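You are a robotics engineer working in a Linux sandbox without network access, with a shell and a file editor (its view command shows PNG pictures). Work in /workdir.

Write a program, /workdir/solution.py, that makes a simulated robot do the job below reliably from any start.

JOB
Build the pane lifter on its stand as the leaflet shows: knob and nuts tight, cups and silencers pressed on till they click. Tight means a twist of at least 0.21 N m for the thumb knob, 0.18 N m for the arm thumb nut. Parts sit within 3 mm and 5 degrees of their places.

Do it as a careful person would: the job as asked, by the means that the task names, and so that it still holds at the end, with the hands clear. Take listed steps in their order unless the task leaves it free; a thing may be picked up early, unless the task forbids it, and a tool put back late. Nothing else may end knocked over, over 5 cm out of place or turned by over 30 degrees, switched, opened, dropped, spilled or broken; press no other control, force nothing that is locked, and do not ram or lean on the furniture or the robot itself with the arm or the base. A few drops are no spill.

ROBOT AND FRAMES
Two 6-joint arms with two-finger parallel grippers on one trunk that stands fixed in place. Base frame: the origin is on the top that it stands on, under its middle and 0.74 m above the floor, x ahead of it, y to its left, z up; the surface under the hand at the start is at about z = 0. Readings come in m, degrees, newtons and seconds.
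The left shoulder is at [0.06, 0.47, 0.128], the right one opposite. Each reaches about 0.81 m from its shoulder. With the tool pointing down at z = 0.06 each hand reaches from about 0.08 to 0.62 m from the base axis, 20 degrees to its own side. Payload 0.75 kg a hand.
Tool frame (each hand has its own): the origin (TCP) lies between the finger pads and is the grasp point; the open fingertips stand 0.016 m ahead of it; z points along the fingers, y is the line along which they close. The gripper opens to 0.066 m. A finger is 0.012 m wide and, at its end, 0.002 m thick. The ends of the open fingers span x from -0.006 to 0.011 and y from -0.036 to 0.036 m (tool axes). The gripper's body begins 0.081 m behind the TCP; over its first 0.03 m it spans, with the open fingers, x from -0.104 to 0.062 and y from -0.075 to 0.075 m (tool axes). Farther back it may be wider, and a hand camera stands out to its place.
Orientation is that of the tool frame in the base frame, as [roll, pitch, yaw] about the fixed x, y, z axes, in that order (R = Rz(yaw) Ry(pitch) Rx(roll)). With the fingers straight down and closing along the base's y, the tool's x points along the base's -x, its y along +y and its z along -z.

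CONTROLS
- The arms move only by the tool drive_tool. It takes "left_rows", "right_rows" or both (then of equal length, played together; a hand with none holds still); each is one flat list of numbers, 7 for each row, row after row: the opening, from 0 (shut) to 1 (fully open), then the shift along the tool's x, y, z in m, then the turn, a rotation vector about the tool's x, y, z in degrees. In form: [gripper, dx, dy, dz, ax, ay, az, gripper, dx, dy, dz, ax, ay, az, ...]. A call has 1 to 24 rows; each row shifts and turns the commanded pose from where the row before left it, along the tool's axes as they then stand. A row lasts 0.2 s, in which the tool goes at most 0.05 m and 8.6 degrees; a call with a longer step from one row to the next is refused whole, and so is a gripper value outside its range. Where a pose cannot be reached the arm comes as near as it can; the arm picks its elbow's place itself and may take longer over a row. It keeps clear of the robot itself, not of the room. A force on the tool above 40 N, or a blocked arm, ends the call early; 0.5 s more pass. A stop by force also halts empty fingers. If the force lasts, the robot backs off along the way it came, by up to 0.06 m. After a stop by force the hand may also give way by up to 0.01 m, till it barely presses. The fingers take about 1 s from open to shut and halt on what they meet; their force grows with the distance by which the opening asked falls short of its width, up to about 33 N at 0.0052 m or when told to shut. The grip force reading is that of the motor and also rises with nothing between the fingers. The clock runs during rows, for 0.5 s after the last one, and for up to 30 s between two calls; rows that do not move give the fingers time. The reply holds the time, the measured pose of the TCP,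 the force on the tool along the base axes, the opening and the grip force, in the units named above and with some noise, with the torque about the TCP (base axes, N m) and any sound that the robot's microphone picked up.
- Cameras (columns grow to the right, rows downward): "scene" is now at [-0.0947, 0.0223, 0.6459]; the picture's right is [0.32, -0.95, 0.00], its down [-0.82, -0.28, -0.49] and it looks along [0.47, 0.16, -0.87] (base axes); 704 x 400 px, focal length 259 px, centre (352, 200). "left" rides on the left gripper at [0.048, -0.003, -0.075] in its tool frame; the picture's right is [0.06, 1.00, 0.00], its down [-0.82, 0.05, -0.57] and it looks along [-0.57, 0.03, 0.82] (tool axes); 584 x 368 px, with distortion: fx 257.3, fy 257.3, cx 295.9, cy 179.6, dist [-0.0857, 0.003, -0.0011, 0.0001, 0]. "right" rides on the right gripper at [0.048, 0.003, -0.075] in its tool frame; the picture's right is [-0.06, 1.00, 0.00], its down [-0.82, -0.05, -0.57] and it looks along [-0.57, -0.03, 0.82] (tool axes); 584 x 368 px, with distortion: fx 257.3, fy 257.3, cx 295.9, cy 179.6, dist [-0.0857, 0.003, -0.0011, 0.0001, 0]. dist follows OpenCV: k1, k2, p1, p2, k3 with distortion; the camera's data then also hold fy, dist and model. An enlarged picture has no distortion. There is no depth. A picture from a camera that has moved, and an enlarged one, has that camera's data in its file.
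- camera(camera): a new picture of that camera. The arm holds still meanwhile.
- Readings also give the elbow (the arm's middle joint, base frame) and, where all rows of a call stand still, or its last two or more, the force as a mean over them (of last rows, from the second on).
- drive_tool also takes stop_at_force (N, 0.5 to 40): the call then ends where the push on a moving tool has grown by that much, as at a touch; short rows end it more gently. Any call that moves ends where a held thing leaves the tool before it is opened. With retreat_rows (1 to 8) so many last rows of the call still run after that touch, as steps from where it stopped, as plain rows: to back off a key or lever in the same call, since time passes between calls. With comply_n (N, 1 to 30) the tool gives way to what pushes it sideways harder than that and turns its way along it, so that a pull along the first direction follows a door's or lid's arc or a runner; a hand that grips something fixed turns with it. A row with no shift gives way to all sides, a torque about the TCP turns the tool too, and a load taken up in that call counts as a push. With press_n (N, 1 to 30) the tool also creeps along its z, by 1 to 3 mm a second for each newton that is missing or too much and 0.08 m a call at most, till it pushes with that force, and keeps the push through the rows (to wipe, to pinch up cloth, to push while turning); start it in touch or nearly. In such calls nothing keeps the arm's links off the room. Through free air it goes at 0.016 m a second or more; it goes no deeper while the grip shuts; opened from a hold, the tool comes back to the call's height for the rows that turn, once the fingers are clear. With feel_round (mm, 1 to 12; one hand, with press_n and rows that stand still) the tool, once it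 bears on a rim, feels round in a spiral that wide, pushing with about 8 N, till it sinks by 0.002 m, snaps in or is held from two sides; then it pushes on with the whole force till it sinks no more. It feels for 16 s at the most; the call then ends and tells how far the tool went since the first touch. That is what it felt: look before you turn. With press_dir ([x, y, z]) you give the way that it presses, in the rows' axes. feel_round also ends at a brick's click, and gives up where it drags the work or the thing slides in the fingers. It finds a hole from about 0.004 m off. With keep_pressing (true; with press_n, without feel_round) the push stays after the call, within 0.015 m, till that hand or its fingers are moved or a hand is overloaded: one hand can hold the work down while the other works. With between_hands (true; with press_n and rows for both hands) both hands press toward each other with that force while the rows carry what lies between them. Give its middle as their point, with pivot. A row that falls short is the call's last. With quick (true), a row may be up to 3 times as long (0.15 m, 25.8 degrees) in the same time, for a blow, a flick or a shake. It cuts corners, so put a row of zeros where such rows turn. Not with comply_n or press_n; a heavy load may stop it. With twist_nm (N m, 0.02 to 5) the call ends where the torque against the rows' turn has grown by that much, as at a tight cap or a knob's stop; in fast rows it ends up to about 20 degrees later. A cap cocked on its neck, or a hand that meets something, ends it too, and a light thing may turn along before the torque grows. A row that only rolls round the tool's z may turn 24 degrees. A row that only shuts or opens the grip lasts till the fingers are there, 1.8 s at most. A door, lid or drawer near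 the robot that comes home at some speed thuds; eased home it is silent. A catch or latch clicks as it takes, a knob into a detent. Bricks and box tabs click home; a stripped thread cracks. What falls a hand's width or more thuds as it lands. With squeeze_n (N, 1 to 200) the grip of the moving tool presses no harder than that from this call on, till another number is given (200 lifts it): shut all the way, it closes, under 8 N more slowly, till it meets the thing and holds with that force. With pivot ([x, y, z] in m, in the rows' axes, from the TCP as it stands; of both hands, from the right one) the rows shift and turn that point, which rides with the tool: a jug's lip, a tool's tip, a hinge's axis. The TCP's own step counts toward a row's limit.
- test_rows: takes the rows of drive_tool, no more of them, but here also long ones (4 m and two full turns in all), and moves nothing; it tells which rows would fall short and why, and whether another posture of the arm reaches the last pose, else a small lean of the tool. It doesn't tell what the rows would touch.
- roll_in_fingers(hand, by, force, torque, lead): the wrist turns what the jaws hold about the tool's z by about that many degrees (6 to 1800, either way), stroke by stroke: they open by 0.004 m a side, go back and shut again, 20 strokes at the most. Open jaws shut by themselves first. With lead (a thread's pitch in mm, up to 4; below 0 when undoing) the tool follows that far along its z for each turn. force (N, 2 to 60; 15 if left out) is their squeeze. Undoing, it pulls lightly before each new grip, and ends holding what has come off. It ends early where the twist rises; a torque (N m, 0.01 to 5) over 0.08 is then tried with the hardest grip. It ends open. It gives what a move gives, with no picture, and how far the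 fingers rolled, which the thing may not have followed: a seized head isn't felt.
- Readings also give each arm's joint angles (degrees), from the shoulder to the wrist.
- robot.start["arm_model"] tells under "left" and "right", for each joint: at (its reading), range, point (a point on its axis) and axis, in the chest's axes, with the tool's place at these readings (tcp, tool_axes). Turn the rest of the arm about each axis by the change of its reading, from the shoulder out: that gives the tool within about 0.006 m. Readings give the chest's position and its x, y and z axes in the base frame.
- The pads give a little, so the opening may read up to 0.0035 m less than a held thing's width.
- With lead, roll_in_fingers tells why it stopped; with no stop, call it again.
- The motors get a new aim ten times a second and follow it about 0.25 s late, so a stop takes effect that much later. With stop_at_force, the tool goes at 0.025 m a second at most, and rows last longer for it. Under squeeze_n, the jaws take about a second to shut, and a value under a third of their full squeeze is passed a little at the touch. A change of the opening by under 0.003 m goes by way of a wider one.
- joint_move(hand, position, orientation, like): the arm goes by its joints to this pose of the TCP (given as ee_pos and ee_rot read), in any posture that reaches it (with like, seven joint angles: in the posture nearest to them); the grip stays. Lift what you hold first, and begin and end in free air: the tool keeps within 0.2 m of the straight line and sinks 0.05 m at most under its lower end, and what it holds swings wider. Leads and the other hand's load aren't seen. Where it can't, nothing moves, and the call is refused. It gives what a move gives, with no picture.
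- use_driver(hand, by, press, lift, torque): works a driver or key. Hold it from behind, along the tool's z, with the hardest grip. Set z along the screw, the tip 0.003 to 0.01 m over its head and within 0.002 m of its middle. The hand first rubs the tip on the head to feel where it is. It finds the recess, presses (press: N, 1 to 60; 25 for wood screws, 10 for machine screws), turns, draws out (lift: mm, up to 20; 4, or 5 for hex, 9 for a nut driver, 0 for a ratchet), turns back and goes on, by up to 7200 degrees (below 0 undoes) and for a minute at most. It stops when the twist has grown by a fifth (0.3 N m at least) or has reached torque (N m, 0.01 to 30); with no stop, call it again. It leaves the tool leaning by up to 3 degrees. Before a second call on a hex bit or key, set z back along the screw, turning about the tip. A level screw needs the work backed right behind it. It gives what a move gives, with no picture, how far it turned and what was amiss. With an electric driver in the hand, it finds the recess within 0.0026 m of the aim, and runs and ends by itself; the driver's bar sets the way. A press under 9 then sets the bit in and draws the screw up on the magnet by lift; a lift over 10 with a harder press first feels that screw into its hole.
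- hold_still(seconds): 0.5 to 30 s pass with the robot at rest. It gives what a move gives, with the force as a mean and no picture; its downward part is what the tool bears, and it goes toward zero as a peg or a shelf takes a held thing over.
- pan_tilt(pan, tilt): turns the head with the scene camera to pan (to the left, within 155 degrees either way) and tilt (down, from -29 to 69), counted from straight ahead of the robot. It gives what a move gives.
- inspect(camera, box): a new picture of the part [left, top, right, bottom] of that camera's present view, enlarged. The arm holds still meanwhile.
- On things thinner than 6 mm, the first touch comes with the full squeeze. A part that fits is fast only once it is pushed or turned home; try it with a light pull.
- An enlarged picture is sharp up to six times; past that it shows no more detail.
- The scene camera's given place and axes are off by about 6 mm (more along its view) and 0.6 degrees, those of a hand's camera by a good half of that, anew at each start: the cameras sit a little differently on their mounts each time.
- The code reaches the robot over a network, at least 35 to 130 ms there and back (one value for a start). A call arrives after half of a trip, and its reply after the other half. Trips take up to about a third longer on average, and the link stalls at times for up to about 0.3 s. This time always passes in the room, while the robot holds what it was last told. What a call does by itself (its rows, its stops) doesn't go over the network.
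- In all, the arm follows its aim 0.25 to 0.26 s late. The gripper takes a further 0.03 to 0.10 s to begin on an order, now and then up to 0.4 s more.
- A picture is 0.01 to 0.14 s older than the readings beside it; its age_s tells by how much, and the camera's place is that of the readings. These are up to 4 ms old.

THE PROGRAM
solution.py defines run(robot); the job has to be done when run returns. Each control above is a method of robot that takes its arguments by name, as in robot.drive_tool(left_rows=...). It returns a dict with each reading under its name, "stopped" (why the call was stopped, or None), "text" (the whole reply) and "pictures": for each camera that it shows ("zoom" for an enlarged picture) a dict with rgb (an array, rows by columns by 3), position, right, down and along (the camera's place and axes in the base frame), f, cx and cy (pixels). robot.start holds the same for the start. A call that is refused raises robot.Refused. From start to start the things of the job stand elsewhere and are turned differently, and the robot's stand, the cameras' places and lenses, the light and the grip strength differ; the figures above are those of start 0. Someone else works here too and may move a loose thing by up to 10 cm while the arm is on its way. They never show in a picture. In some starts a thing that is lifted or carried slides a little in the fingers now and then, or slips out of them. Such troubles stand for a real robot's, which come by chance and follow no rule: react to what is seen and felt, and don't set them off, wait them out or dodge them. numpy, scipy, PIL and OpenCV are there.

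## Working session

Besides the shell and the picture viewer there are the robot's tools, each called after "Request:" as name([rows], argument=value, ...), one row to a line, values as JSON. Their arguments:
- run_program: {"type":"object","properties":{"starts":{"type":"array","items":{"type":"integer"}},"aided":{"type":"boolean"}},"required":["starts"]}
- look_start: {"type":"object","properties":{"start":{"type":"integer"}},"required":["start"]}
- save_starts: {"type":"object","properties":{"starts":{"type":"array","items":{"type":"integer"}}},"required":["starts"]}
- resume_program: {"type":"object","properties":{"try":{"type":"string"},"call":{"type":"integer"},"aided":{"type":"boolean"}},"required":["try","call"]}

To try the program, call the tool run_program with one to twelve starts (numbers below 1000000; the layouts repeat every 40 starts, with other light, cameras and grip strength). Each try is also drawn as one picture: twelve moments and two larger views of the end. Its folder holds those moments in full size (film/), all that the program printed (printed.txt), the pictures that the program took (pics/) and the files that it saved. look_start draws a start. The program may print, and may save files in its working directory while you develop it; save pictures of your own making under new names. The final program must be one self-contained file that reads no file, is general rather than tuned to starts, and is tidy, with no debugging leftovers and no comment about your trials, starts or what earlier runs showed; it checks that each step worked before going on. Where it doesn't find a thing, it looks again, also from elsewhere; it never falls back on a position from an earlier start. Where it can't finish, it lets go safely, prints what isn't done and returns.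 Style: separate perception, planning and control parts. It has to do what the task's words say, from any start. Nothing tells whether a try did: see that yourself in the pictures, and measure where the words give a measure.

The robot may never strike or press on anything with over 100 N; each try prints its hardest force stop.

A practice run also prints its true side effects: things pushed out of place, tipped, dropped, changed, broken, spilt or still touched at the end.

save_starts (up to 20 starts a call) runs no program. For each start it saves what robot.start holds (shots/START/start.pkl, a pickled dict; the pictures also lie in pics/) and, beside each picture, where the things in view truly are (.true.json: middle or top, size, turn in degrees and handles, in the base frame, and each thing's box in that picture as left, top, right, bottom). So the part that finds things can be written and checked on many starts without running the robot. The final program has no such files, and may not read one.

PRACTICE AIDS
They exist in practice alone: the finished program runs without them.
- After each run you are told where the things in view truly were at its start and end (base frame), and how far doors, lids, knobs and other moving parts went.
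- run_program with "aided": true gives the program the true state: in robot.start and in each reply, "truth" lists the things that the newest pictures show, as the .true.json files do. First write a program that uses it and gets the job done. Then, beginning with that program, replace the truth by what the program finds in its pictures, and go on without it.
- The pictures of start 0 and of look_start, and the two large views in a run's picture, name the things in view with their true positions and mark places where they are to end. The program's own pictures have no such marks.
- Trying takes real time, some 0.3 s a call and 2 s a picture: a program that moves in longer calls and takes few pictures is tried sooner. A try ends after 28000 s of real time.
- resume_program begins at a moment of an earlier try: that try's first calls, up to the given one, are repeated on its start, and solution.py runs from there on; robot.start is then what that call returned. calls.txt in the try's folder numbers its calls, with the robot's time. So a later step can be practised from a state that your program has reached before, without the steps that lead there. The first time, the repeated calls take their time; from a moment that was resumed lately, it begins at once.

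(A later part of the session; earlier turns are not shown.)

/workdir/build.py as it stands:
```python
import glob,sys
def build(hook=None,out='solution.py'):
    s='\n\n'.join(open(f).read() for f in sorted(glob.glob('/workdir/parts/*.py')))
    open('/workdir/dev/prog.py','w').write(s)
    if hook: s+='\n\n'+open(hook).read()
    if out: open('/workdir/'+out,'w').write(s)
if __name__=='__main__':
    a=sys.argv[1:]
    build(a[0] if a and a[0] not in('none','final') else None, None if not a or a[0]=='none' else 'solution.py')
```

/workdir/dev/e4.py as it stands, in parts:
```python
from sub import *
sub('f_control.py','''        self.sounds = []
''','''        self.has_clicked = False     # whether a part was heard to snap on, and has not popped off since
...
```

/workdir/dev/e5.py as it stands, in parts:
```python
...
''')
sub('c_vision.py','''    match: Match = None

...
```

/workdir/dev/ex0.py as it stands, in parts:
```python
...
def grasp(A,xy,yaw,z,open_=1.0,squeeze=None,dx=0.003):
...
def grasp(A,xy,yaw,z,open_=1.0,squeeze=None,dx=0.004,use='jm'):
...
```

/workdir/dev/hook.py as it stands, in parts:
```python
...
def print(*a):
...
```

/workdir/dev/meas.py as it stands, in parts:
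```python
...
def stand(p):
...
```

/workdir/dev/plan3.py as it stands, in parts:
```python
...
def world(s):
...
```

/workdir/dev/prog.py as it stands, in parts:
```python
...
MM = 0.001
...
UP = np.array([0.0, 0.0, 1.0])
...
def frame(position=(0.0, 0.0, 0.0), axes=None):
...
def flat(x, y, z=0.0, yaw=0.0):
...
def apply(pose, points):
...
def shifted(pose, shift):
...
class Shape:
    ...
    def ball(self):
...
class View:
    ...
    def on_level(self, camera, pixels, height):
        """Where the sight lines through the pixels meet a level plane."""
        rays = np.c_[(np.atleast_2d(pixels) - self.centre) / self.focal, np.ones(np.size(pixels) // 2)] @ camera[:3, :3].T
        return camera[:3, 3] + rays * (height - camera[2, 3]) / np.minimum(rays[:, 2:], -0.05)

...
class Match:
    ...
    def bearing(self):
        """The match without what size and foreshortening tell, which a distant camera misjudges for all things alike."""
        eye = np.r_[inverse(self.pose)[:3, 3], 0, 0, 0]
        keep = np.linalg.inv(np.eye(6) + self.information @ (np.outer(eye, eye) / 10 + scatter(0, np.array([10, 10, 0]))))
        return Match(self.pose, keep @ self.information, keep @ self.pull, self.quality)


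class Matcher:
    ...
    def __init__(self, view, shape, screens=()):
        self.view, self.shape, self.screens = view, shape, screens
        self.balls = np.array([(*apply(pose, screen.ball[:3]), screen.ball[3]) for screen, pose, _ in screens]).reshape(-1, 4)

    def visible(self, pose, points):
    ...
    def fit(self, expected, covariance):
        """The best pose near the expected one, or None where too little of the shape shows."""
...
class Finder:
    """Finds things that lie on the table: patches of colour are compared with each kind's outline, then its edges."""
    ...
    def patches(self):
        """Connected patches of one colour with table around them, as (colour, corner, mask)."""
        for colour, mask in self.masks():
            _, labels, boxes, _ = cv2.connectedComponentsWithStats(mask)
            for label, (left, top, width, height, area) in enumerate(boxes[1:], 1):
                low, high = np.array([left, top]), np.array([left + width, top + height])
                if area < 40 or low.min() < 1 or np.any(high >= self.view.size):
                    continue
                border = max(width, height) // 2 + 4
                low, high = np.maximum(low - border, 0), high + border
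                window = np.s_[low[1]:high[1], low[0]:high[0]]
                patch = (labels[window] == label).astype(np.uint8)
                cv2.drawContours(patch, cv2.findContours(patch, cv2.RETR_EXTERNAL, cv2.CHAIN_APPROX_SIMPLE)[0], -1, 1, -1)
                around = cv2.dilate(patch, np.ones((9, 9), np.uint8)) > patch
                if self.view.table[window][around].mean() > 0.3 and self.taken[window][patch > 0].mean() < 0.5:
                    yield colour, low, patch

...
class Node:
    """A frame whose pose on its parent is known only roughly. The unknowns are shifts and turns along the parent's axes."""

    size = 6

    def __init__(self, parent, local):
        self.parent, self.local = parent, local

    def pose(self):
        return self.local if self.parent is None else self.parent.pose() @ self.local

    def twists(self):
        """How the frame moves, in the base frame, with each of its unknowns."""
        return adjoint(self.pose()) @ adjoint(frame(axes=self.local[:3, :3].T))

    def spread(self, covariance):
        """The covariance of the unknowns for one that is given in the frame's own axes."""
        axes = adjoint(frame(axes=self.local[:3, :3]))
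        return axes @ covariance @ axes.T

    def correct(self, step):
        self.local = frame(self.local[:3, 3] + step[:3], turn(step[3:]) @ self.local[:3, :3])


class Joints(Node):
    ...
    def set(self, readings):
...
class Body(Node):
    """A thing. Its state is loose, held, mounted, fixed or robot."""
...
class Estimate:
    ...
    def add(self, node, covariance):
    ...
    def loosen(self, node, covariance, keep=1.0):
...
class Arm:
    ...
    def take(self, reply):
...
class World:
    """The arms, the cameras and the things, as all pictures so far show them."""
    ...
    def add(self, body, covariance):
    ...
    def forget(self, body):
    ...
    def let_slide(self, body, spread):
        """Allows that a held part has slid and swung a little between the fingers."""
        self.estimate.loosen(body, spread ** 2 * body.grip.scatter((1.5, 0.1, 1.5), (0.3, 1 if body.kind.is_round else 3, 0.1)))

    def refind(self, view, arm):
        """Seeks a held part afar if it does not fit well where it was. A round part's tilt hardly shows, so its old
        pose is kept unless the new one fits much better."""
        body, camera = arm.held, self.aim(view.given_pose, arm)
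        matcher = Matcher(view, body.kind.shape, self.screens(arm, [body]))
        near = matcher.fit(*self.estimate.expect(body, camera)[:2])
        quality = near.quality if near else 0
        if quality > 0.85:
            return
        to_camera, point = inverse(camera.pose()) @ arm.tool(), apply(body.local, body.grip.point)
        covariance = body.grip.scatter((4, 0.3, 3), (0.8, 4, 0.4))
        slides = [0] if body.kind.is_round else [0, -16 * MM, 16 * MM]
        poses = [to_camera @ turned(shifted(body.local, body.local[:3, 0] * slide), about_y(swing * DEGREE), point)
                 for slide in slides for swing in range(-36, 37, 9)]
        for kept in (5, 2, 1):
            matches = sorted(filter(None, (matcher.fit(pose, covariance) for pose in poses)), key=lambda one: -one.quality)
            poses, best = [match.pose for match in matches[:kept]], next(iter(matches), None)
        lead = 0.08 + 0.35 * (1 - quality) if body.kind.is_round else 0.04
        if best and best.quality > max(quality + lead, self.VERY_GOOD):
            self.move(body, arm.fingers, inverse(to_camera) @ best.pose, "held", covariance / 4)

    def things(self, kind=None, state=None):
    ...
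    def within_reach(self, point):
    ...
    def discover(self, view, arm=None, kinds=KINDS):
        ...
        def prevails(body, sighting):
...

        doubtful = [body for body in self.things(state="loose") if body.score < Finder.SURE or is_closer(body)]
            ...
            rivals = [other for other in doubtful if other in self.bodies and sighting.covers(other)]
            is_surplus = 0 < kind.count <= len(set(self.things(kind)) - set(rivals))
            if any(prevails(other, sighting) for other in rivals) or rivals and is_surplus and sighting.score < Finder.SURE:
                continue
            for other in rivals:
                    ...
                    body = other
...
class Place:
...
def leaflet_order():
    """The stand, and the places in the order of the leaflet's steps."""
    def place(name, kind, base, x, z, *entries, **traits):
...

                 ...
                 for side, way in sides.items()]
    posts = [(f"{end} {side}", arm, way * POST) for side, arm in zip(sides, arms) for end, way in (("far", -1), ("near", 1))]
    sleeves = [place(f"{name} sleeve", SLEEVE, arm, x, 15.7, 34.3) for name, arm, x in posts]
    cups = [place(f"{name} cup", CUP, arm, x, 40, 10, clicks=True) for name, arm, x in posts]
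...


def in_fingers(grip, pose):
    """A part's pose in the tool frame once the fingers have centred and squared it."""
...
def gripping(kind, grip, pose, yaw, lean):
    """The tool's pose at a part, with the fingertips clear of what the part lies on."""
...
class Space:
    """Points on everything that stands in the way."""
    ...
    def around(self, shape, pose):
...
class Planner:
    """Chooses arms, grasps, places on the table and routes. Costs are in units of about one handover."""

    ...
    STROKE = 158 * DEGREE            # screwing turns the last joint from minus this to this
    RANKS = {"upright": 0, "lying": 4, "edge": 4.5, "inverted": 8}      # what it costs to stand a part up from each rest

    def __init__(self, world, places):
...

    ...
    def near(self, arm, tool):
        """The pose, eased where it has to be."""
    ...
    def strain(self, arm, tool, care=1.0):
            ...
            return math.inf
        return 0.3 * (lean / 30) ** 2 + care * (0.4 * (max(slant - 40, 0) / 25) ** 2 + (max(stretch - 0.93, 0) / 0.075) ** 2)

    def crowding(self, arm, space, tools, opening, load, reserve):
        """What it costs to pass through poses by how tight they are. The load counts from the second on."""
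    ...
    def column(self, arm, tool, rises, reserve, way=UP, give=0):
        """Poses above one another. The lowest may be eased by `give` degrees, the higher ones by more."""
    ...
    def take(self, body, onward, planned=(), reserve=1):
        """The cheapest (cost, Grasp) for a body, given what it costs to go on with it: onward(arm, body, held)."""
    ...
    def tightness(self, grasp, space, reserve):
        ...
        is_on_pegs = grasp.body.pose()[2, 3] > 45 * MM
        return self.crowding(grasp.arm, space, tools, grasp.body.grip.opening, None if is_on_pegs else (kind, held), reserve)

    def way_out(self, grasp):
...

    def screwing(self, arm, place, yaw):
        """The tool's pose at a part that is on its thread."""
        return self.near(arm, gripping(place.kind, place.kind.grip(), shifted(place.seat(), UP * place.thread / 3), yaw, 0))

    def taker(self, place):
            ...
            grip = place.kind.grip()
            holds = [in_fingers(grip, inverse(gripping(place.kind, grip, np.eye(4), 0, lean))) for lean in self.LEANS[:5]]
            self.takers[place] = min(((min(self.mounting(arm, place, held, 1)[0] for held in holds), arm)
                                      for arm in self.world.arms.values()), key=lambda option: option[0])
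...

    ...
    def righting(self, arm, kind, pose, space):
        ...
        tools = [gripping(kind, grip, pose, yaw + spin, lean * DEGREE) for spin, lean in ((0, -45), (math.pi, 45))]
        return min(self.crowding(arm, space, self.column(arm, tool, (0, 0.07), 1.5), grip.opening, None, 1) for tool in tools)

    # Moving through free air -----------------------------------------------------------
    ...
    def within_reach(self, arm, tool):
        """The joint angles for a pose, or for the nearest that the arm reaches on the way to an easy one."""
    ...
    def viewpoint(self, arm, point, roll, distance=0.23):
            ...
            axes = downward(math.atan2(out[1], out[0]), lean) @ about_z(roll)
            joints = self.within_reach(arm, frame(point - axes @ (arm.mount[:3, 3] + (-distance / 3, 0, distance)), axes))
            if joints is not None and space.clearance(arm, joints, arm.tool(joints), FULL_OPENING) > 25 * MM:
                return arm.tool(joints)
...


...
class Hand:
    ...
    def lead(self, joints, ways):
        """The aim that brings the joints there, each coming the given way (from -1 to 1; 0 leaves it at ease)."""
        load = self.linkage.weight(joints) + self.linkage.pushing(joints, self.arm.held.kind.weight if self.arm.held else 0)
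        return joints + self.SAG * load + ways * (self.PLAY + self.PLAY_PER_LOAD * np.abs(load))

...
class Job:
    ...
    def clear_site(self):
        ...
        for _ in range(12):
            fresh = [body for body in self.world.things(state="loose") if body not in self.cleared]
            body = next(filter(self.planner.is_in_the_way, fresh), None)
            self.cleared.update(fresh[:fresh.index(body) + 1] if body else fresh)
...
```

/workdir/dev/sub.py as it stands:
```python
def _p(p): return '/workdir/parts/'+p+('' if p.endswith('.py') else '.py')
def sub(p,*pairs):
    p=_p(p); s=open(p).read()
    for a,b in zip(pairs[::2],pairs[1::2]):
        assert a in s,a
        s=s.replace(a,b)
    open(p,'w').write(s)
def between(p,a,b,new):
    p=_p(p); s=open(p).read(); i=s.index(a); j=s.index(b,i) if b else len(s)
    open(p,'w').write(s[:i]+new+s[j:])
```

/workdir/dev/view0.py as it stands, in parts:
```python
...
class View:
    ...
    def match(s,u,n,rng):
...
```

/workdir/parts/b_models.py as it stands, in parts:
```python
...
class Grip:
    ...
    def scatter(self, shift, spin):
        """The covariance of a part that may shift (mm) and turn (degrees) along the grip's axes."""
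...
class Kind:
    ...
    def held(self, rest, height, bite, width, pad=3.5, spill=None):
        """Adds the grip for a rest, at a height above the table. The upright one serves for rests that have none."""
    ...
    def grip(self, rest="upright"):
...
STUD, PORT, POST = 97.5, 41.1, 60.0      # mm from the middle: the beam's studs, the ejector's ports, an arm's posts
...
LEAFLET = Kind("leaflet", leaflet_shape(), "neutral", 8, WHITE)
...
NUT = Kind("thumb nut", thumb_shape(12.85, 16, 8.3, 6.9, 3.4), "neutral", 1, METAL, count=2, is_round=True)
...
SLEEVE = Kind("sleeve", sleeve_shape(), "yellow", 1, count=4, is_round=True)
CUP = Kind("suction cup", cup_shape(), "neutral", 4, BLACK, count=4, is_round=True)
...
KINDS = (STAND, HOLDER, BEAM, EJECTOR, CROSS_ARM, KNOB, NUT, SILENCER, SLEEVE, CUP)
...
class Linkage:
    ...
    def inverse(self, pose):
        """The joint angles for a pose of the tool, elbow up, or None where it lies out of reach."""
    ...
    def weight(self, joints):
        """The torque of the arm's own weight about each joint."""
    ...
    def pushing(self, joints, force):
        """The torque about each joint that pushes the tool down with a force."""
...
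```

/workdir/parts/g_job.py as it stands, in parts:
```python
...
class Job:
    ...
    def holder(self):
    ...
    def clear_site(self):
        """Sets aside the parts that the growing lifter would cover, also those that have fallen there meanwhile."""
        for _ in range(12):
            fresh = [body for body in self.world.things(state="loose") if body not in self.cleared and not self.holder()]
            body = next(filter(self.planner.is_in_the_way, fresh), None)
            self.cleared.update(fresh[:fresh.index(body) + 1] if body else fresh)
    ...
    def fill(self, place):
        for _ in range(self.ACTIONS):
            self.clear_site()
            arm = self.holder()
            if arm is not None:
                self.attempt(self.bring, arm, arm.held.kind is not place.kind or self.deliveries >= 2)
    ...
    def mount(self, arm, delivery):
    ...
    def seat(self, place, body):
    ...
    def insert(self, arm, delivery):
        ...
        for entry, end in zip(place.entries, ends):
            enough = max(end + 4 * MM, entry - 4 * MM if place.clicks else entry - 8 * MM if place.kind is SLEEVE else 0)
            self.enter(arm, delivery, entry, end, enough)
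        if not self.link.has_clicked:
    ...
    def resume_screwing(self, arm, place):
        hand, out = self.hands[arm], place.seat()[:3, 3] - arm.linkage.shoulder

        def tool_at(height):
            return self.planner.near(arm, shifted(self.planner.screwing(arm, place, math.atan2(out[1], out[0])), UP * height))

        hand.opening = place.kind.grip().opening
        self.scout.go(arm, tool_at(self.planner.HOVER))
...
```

```bash
cd /workdir/dev; python3 - <<'E'
from sub import *
sub('c_vision',
'''        rays = np.c_[(np.atleast_2d(pixels) - self.centre) / self.focal, np.ones(np.size(pixels) // 2)] @ camera[:3, :3].T
''', '''        slopes = (np.atleast_2d(pixels) - self.centre) / self.focal
        rays = np.c_[slopes, np.ones(len(slopes))] @ camera[:3, :3].T
''',
'"""The match without what size and foreshortening tell, which a distant camera misjudges for all things alike."""',
'"""The match without what size and foreshortening tell, which a far camera misjudges for all things alike."""',
'''        keep = np.linalg.inv(np.eye(6) + self.information @ (np.outer(eye, eye) / 10 + scatter(0, np.array([10, 10, 0]))))
''', '''        doubt = np.outer(eye, eye) / 10 + scatter(0, np.array([10, 10, 0]))
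        keep = np.linalg.inv(np.eye(6) + self.information @ doubt)
''',
'''        self.balls = np.array([(*apply(pose, screen.ball[:3]), screen.ball[3]) for screen, pose, _ in screens]).reshape(-1, 4)
''', '''        balls = [(*apply(pose, screen.ball[:3]), screen.ball[3]) for screen, pose, _ in screens]
        self.balls = np.reshape(balls, (-1, 4))
''',
'''                cv2.drawContours(patch, cv2.findContours(patch, cv2.RETR_EXTERNAL, cv2.CHAIN_APPROX_SIMPLE)[0], -1, 1, -1)
''', '''                contours = cv2.findContours(patch, cv2.RETR_EXTERNAL, cv2.CHAIN_APPROX_SIMPLE)[0]
                cv2.drawContours(patch, contours, -1, 1, cv2.FILLED)
''')
sub('d_world',
'"""A frame whose pose on its parent is known only roughly. The unknowns are shifts and turns along the parent\'s axes."""',
'"""A frame whose pose on its parent is roughly known. The unknowns are shifts and turns along the parent\'s axes."""',
'''        self.estimate.loosen(body, spread ** 2 * body.grip.scatter((1.5, 0.1, 1.5), (0.3, 1 if body.kind.is_round else 3, 0.1)))
''', '''        swing = 1 if body.kind.is_round else 3
        self.estimate.loosen(body, spread ** 2 * body.grip.scatter((1.5, 0.1, 1.5), (0.3, swing, 0.1)))
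''',
'''            matches = sorted(filter(None, (matcher.fit(pose, covariance) for pose in poses)), key=lambda one: -one.quality)
''', '''            fits = filter(None, (matcher.fit(pose, covariance) for pose in poses))
            matches = sorted(fits, key=lambda match: -match.quality)
''',
'''            is_surplus = 0 < kind.count <= len(set(self.things(kind)) - set(rivals))
            if any(prevails(other, sighting) for other in rivals) or rivals and is_surplus and sighting.score < Finder.SURE:
''', '''            is_unlikely = sighting.score < Finder.SURE and 0 < kind.count <= len(set(self.things(kind)) - set(rivals))
            if any(is_unlikely or prevails(other, sighting) for other in rivals):
''')
sub('e_plan',
'''    posts = [(f"{end} {side}", arm, way * POST) for side, arm in zip(sides, arms) for end, way in (("far", -1), ("near", 1))]
''', '''    posts = [(f"{end} {side}", arm, x) for side, arm in zip(sides, arms) for end, x in (("far", -POST), ("near", POST))]
''',
'''    RANKS = {"upright": 0, "lying": 4, "edge": 4.5, "inverted": 8}      # what it costs to stand a part up from each rest
''', '''    RANKS = {"upright": 0, "lying": 4, "edge": 4.5, "inverted": 8}      # the cost of standing a part up from each rest
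''',
'''        return 0.3 * (lean / 30) ** 2 + care * (0.4 * (max(slant - 40, 0) / 25) ** 2 + (max(stretch - 0.93, 0) / 0.075) ** 2)
''', '''        imprecision = 0.4 * (max(slant - 40, 0) / 25) ** 2 + (max(stretch - 0.93, 0) / 0.075) ** 2
        return 0.3 * (lean / 30) ** 2 + care * imprecision
''',
'''        return self.crowding(grasp.arm, space, tools, grasp.body.grip.opening, None if is_on_pegs else (kind, held), reserve)
''', '''        load = None if is_on_pegs else (kind, held)
        return self.crowding(grasp.arm, space, tools, grasp.body.grip.opening, load, reserve)
''',
'''    def screwing(self, arm, place, yaw):
        """The tool's pose at a part that is on its thread."""
        return self.near(arm, gripping(place.kind, place.kind.grip(), shifted(place.seat(), UP * place.thread / 3), yaw, 0))
''', '''    def screwing(self, arm, place, yaw, height=0.0):
        """The tool's pose at a part that is on its thread, or so high above it."""
        pose = shifted(place.seat(), UP * (place.thread / 3 + height))
        return self.near(arm, gripping(place.kind, place.kind.grip(), pose, yaw, 0))
''',
'''            holds = [in_fingers(grip, inverse(gripping(place.kind, grip, np.eye(4), 0, lean))) for lean in self.LEANS[:5]]
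''', '''            tools = [gripping(place.kind, grip, np.eye(4), 0, lean) for lean in self.LEANS[:5]]
            holds = [in_fingers(grip, inverse(tool)) for tool in tools]
''',
'''        return min(self.crowding(arm, space, self.column(arm, tool, (0, 0.07), 1.5), grip.opening, None, 1) for tool in tools)
''', '''        columns = [self.column(arm, tool, (0, 0.07), 1.5) for tool in tools]
        return min(self.crowding(arm, space, column, grip.opening, None, 1) for column in columns)
''',
'''            joints = self.within_reach(arm, frame(point - axes @ (arm.mount[:3, 3] + (-distance / 3, 0, distance)), axes))
''', '''            ahead = arm.mount[:3, 3] + (-distance / 3, 0, distance)
            joints = self.within_reach(arm, frame(point - axes @ ahead, axes))
''')
sub('f_control',
'''        load = self.linkage.weight(joints) + self.linkage.pushing(joints, self.arm.held.kind.weight if self.arm.held else 0)
''', '''        carried = self.arm.held.kind.weight if self.arm.held else 0
        load = self.linkage.weight(joints) + self.linkage.pushing(joints, carried)
''')
sub('g_job',
'''            fresh = [body for body in self.world.things(state="loose") if body not in self.cleared and not self.holder()]
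''', '''            fresh = [body for body in self.world.things(state="loose") if body not in self.cleared]
''',
'''            self.clear_site()
            arm = self.holder()
''', '''            if self.holder() is None:
                self.clear_site()
            arm = self.holder()
''',
'''            enough = max(end + 4 * MM, entry - 4 * MM if place.clicks else entry - 8 * MM if place.kind is SLEEVE else 0)
''', '''            depth = 4 * MM if place.clicks else 8 * MM if place.kind is SLEEVE else entry
            enough = max(end + 4 * MM, entry - depth)
''',
'''        hand, out = self.hands[arm], place.seat()[:3, 3] - arm.linkage.shoulder

        def tool_at(height):
            return self.planner.near(arm, shifted(self.planner.screwing(arm, place, math.atan2(out[1], out[0])), UP * height))

''', '''        hand, out = self.hands[arm], place.seat()[:3, 3] - arm.linkage.shoulder
        tool_at = partial(self.planner.screwing, arm, place, math.atan2(out[1], out[0]))
''')
E
cd ..; awk 'length>120 {print FILENAME":"FNR":"length}' parts/*.py; python3 build.py none; cd dev; sed -n 1,25p mock.py; (OMP_NUM_THREADS=1 timeout 560 python3 mock.py 3 0.15 1 > /tmp/mk1.txt 2>&1 &) ; OMP_NUM_THREADS=1 timeout 560 python3 mock.py 12 0 > /tmp/mk2.txt 2>&1; tail -5 /tmp/mk1.txt /tmp/mk2.txt
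```

```text
"""smoke test of the job layer: ideal arms, no pictures, random faults"""
import sys, pickle, time, os
exec(open('/workdir/dev/prog.py').read())
s, p = sys.argv[1], float(sys.argv[2]); rng = np.random.default_rng(int(sys.argv[3]) if len(sys.argv) > 3 else 0)
class Fake:
    class Refused(Exception): pass
    def __init__(f):
        f.start = pickle.load(open(f'/workdir/shots/{s}/start.pkl', 'rb')); f.cmd = {}; f.q = {}; f.w = {}; f.strokes = 0; f.floor = None; f.t = 0
    def setup(f):
        for a in W.arms.values(): f.cmd[a.side] = a.linkage.forward(a.readings); f.q[a.side] = a.readings.copy(); f.w[a.side] = 0.066
    def settle(f, side):
        a = W.arms[side]; q = a.linkage.inverse(f.cmd[side])
        if q is None: print('UNREACHABLE'); return
        q = q - Hand.SAG * a.linkage.weight(q); w = q - f.q[side]; play = Hand.PLAY + Hand.PLAY_PER_LOAD * np.abs(a.linkage.weight(q))
        q = f.q[side] + np.sign(w) * np.maximum(np.abs(w) - play, 0); T = a.linkage.forward(q)
        if f.floor is not None and a.held:
            h = (T @ a.held.local)[2, 3]
            if h < f.floor: q = a.linkage.inverse(shifted(T, UP * (f.floor - h)))
        f.q[side] = q
    def reply(f, stopped=None, heard=None):
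        r = dict(stopped=stopped, heard=heard, time=f.t); f.t += 1
        for side, a in W.arms.items():
            T = a.linkage.forward(f.q[side])
            if a.held and rng.random() < p / 10: f.w[side] = 0.0; r['stopped'] = 'the held thing left the tool'; lost.append(a.held)
            r.update({side + '_ee_pos': T[:3, 3], side + '_ee_rot': Rotation.from_matrix(T[:3, :3]).as_euler('xyz', degrees=True), side + '_joint angles': a.linkage.to_readings(f.q[side]), side + '_gripper_width': f.w[side], side + '_ft_force': [0, 0, 0]})tail: option used in invalid context -- 5
```

```bash
sleep 20; tail -n 6 /tmp/mk1.txt | cut -c1-200; echo; tail -n 4 /tmp/mk2.txt | cut -c1-200
```

```text
done main beam; done ejector; done thumb knob; done left cross arm; done right cross arm; done left thumb nut; done right thumb nut; done left silencer; done right silencer; done far left sleeve; done
69.4695188999176 580
```

```bash
sleep 100; tail -n 6 /tmp/mk1.txt | cut -c1-1500; echo; tail -n 2 /tmp/mk2.txt | tr ';' '\n' | tail -n 3; pgrep -fa mock
```

```text
 done near right cup
 The pane lifter is built.
69.4695188999176 580
11398 timeout 560 python3 mock.py 3 0.15 1
```

```bash
sleep 200; tail -n 6 /tmp/mk1.txt | cut -c1-2500; pgrep -fa mock
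```

```text
Setback: there is no way to take a suction cup
Setback: there is no way to take a suction cup
Setback: there is no way to take a suction cup
Stopping: the near right cup would not go on
Not done: near right cup
298.1936836242676 848
```

```bash
cat /tmp/mk1.txt | cut -c1-900 | uniq -c | tail -n 24; sed -n 26,80p /workdir/dev/mock.py
```

```text
      1 Setback: the main beam does not seem to sit right
      1 done ejector; Setback: the right arm was stopped: force
      1 done thumb knob; Setback: the left arm was stopped: force
      1 done left cross arm; Setback: the cross arm cannot be made out in the fingers
      1 done right cross arm; Setback: the right arm was stopped: the held thing left the tool
      1 done left thumb nut; Setback: the thumb nut is not as it was seen
      1 Setback: the right arm was stopped: the held thing left the tool
      1 Setback: the right arm was stopped: force
      1 Setback: the right arm was stopped: the held thing left the tool
      1 done right thumb nut; Setback: the silencer cannot be made out in the fingers
      1 done left silencer; done right silencer; done far left sleeve; Setback: the sleeve cannot be made out in the fingers
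      1 done near left sleeve; done far right sleeve; Setback: the right arm was stopped: the held thing left the tool
      1 No view from there: the right arm was stopped: force
      1 Setback: the left arm was stopped: the held thing left the tool
      1 Setback: the suction cup cannot be made out in the fingers
      1 done far left cup; done near left cup; Setback: the right arm was stopped: force
     15 Setback: there is no way to take a suction cup
      1 Setback while backing off: the right arm was stopped: force
     11 Setback: there is no way to take a suction cup
      1 Setback while backing off: the right arm was stopped: force
      4 Setback: there is no way to take a suction cup
      1 Stopping: the near right cup would not go on
      1 Not done: near right cup
      1 298.1936836242676 848
            if a.held and a.held.kind in (CUP, SILENCER) and rng.random() < 0.3: r['heard'] = 'snap'
        if rng.random() < p / 20: r['stopped'] = 'force'
        return r
    def joint_move(f, hand, position, orientation, like):
        f.cmd[hand] = frame(position, Rotation.from_euler('xyz', orientation, degrees=True).as_matrix()); f.settle(hand); return f.reply()
    def drive_tool(f, left_rows=None, right_rows=None, twist_nm=None):
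        side = 'left' if left_rows else 'right'; rows = np.reshape(left_rows or right_rows, (-1, 7)); a = W.arms[side]
        assert len(rows) <= 24 and np.all(np.linalg.norm(rows[:, 1:4], axis=1) <= 0.05) and 0 <= rows[:, 0].min() and rows[:, 0].max() <= 1
        for r in rows:
            assert np.linalg.norm(r[4:]) <= (24 if not r[1:6].any() else 8.6), r
            f.cmd[side] = f.cmd[side] @ nudge(np.r_[r[1:4], np.radians(r[4:])])
        if len(rows) == 24 and np.abs(rows[:, 1:4]).max() < 0.005 and rng.random() < 0.6: f.floor = None
        f.settle(side)
        if rows[-1, 0] > 0: f.w[side] = rows[-1, 0] * 0.066
        elif not a.held:
            near = [b for b in W.bodies if b.kind.count and np.linalg.norm(apply(b.pose(), b.grip.point) - apply(a.tool(), UP * 0.01)) < 0.02]
            f.w[side] = min(near, key=lambda b: np.linalg.norm(apply(b.pose(), b.grip.point) - a.tool()[:3, 3])).grip.width if near else 0.0
        if twist_nm:
            f.strokes += 1
            if f.strokes % 3 == 0:
                f.cmd[side] = f.cmd[side] @ flat(0, 0, 0, -1); f.settle(side); return f.reply('the torque grew')
        return f.reply()
    def pan_tilt(f, **k): return f.reply()
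F = Fake(); lost = []
init = Job.__init__
def _init(J, robot):
    global W, JOB
    init(J, robot); W = J.world; JOB = J; F.setup()
    for n, T, st, rest, sc in pickle.load(open(f'/workdir/dev/w{s}.pkl', 'rb')):
        b = W.add(Body([k for k in KINDS + (LEAFLET,) if k.name == n][0], None, T, st, rest), scatter(1, 1)); b.score = sc; home[b] = (T, rest)
home = {}
Job.__init__ = _init
def look(S, arm, around=False): return {} if rng.random() < p else {b: Match(None, None) for b in W.bodies}
def scan(S, *a):
    S.park()
    for b, (T, rest) in list(home.items()):
        if b not in W.bodies:
            n = W.add(Body(b.kind, None, T, 'loose', rest), scatter(1, 1)); n.score = 1.5; home[n] = home.pop(b)
World.observe = lambda W, v, arm=None: look(None, arm); Link.picture = lambda *a: None; World.refind = lambda *a: None; Scout.look = look; Scout.scan = scan; Scout.calibrate = lambda *a: None; Hand.twist = lambda H: rng.random()
ent = Job.enter
def enter(J, arm, d, entry, end, enough):
    F.floor = d.place.seat()[2, 3] + entry if rng.random() < 0.4 else None
    try: ent(J, arm, d, entry, end, enough)
    finally: F.floor = None
Job.enter = enter; Job.is_fast = lambda J, a: rng.random() < 0.7
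conf = Job.confirm
def confirm(J, a, pl): conf(J, a, pl); print('done', pl.name, end='; ')
Job.confirm = confirm
t = time.time(); run(F); print(time.time() - t, F.t)
```

```bash
cd /workdir/dev; python3 - <<'E'
import pickle, numpy as np
for n,T,st,rest,sc in pickle.load(open('w3.pkl','rb')):
    if n in ('stand','suction cup'): print(n, (T[:3,3]*1000).round())
E
./ev 040_start123 0 200 | tr ';' '\n' | grep -v " add " | head -8
```

```text
suction cup [413. 202.   0.]
suction cup [ 392. -328.    0.]
suction cup [182.  17.   0.]
stand [416.  81.   0.]
suction cup [ 185. -305.    0.]
c9 forget knob loose [ 471 -293 13 ]
c37 PICK cup upright left [411 204 21 ] lean 0
c47 PUT upright [240 220] lean 0
c63 PICK sleeve upright right [373 -40 11] lean 0
c75 PUT upright [ 140 -200] lean 0
c76 INJECT sleeve row 9
c77 ## the right arm was stopped: the held thing left the tool
c78 forget sleeve held [260 -76 92]
```

```bash
cd /workdir/dev; cat > t4.py <<'E'
from st import *
import time
start = pickle.load(open('/workdir/shots/3/start.pkl','rb'))
def make(skip):
    W = World(start); stand, places = leaflet_order(); P = Planner(W, places)
    for n, T, st, rest, sc in pickle.load(open('w3.pkl', 'rb')):
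        if st == 'fixed':
            b = W.add(Body([k for k in KINDS + (LEAFLET,) if k.name == n][0], None, T, st, rest), scatter(1, 1))
            if n == 'stand': stand.body = b
    for p in places[:skip]:
        p.body = W.add(Body(p.kind, p.base.body, p.local, 'mounted'), scatter(1,1)); p.is_done = True
    return W, P, places
for skip, kind in ((16, CUP), (12, SLEEVE), (6, NUT)):
    W, P, places = make(skip)
    print(kind.name)
    for y in range(260, -101, -30):
        row = ''
        for x in range(266, 570, 30):
            b = W.add(Body(kind, None, flat(x*MM, y*MM), 'loose'), scatter(1,1)); b.score = 1.5
            if Space(W, b).around(kind.shape, b.pose()) < 1*MM: row += ' #'
            else:
                c, g = P.take(b, lambda *_: 0, reserve=0.3); row += ' ' + ('X' if g is None else '.' if g.way is UP else 's')
            W.forget(b)
        print('%4d' % y, row, flush=True)
E
OMP_NUM_THREADS=1 timeout 570 python3 t4.py
```

```text
suction cup
 260  . . . . . . . . . . .
 230  . . . . . . . . . . .
 200  . . s s s X s s s . .
 170  . . s X X X X X s . .
 140  . . . # # # # # . . .
 110  . . . # # # # # . . .
  80  . . . # # # # # . . .
  50  . . . # # # # # . . .
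  20  . . . # # # # # . . .
 -10  . . s X X X X X s X .
 -40  . . . s s s s s s . .
 -70  . . . . . . . . . . .
-100  . . . . . . . . . . .
sleeve
 260  . . . . . . . . . . .
 230  . . . . . . . . . . .
 200  . . . s s s s s . . .
 170  . . . s X X X s . . .
 140  . . . # # # # # . . .
 110  . . . # # # # # . . .
  80  . . . # # # # # . . .
  50  . . . # # # # # . . .
  20  . . . # # # # # . . .
 -10  . . . s X X X s s . .
 -40  . . . s s s s . . . .
 -70  . . . . . . . . . . .
-100  . . . . . . . . . . .
thumb nut
 260  . . . . . . . . . . .
 230  . . . . . . . . . . .
 200  . . . s s s s s . . .
 170  . . . # X X X # . . .
 140  . . . # # # # # . . .
 110  . . . # # # # # . . .
  80  . . . # # # # # . . .
  50  . . . # # # # # . . .
  20  . . . # # # # # . . .
 -10  . . . s X X X s s . .
 -40  . . . . s s s s . . .
 -70  . . . . . . . . . . .
-100  . . . . . . . . . . .
```

```bash
cd /workdir; cp -r parts parts_041; python3 build.py dev/hook.py; python3 -c "import ast;ast.parse(open('solution.py').read())"
```

```text
(no output)
```

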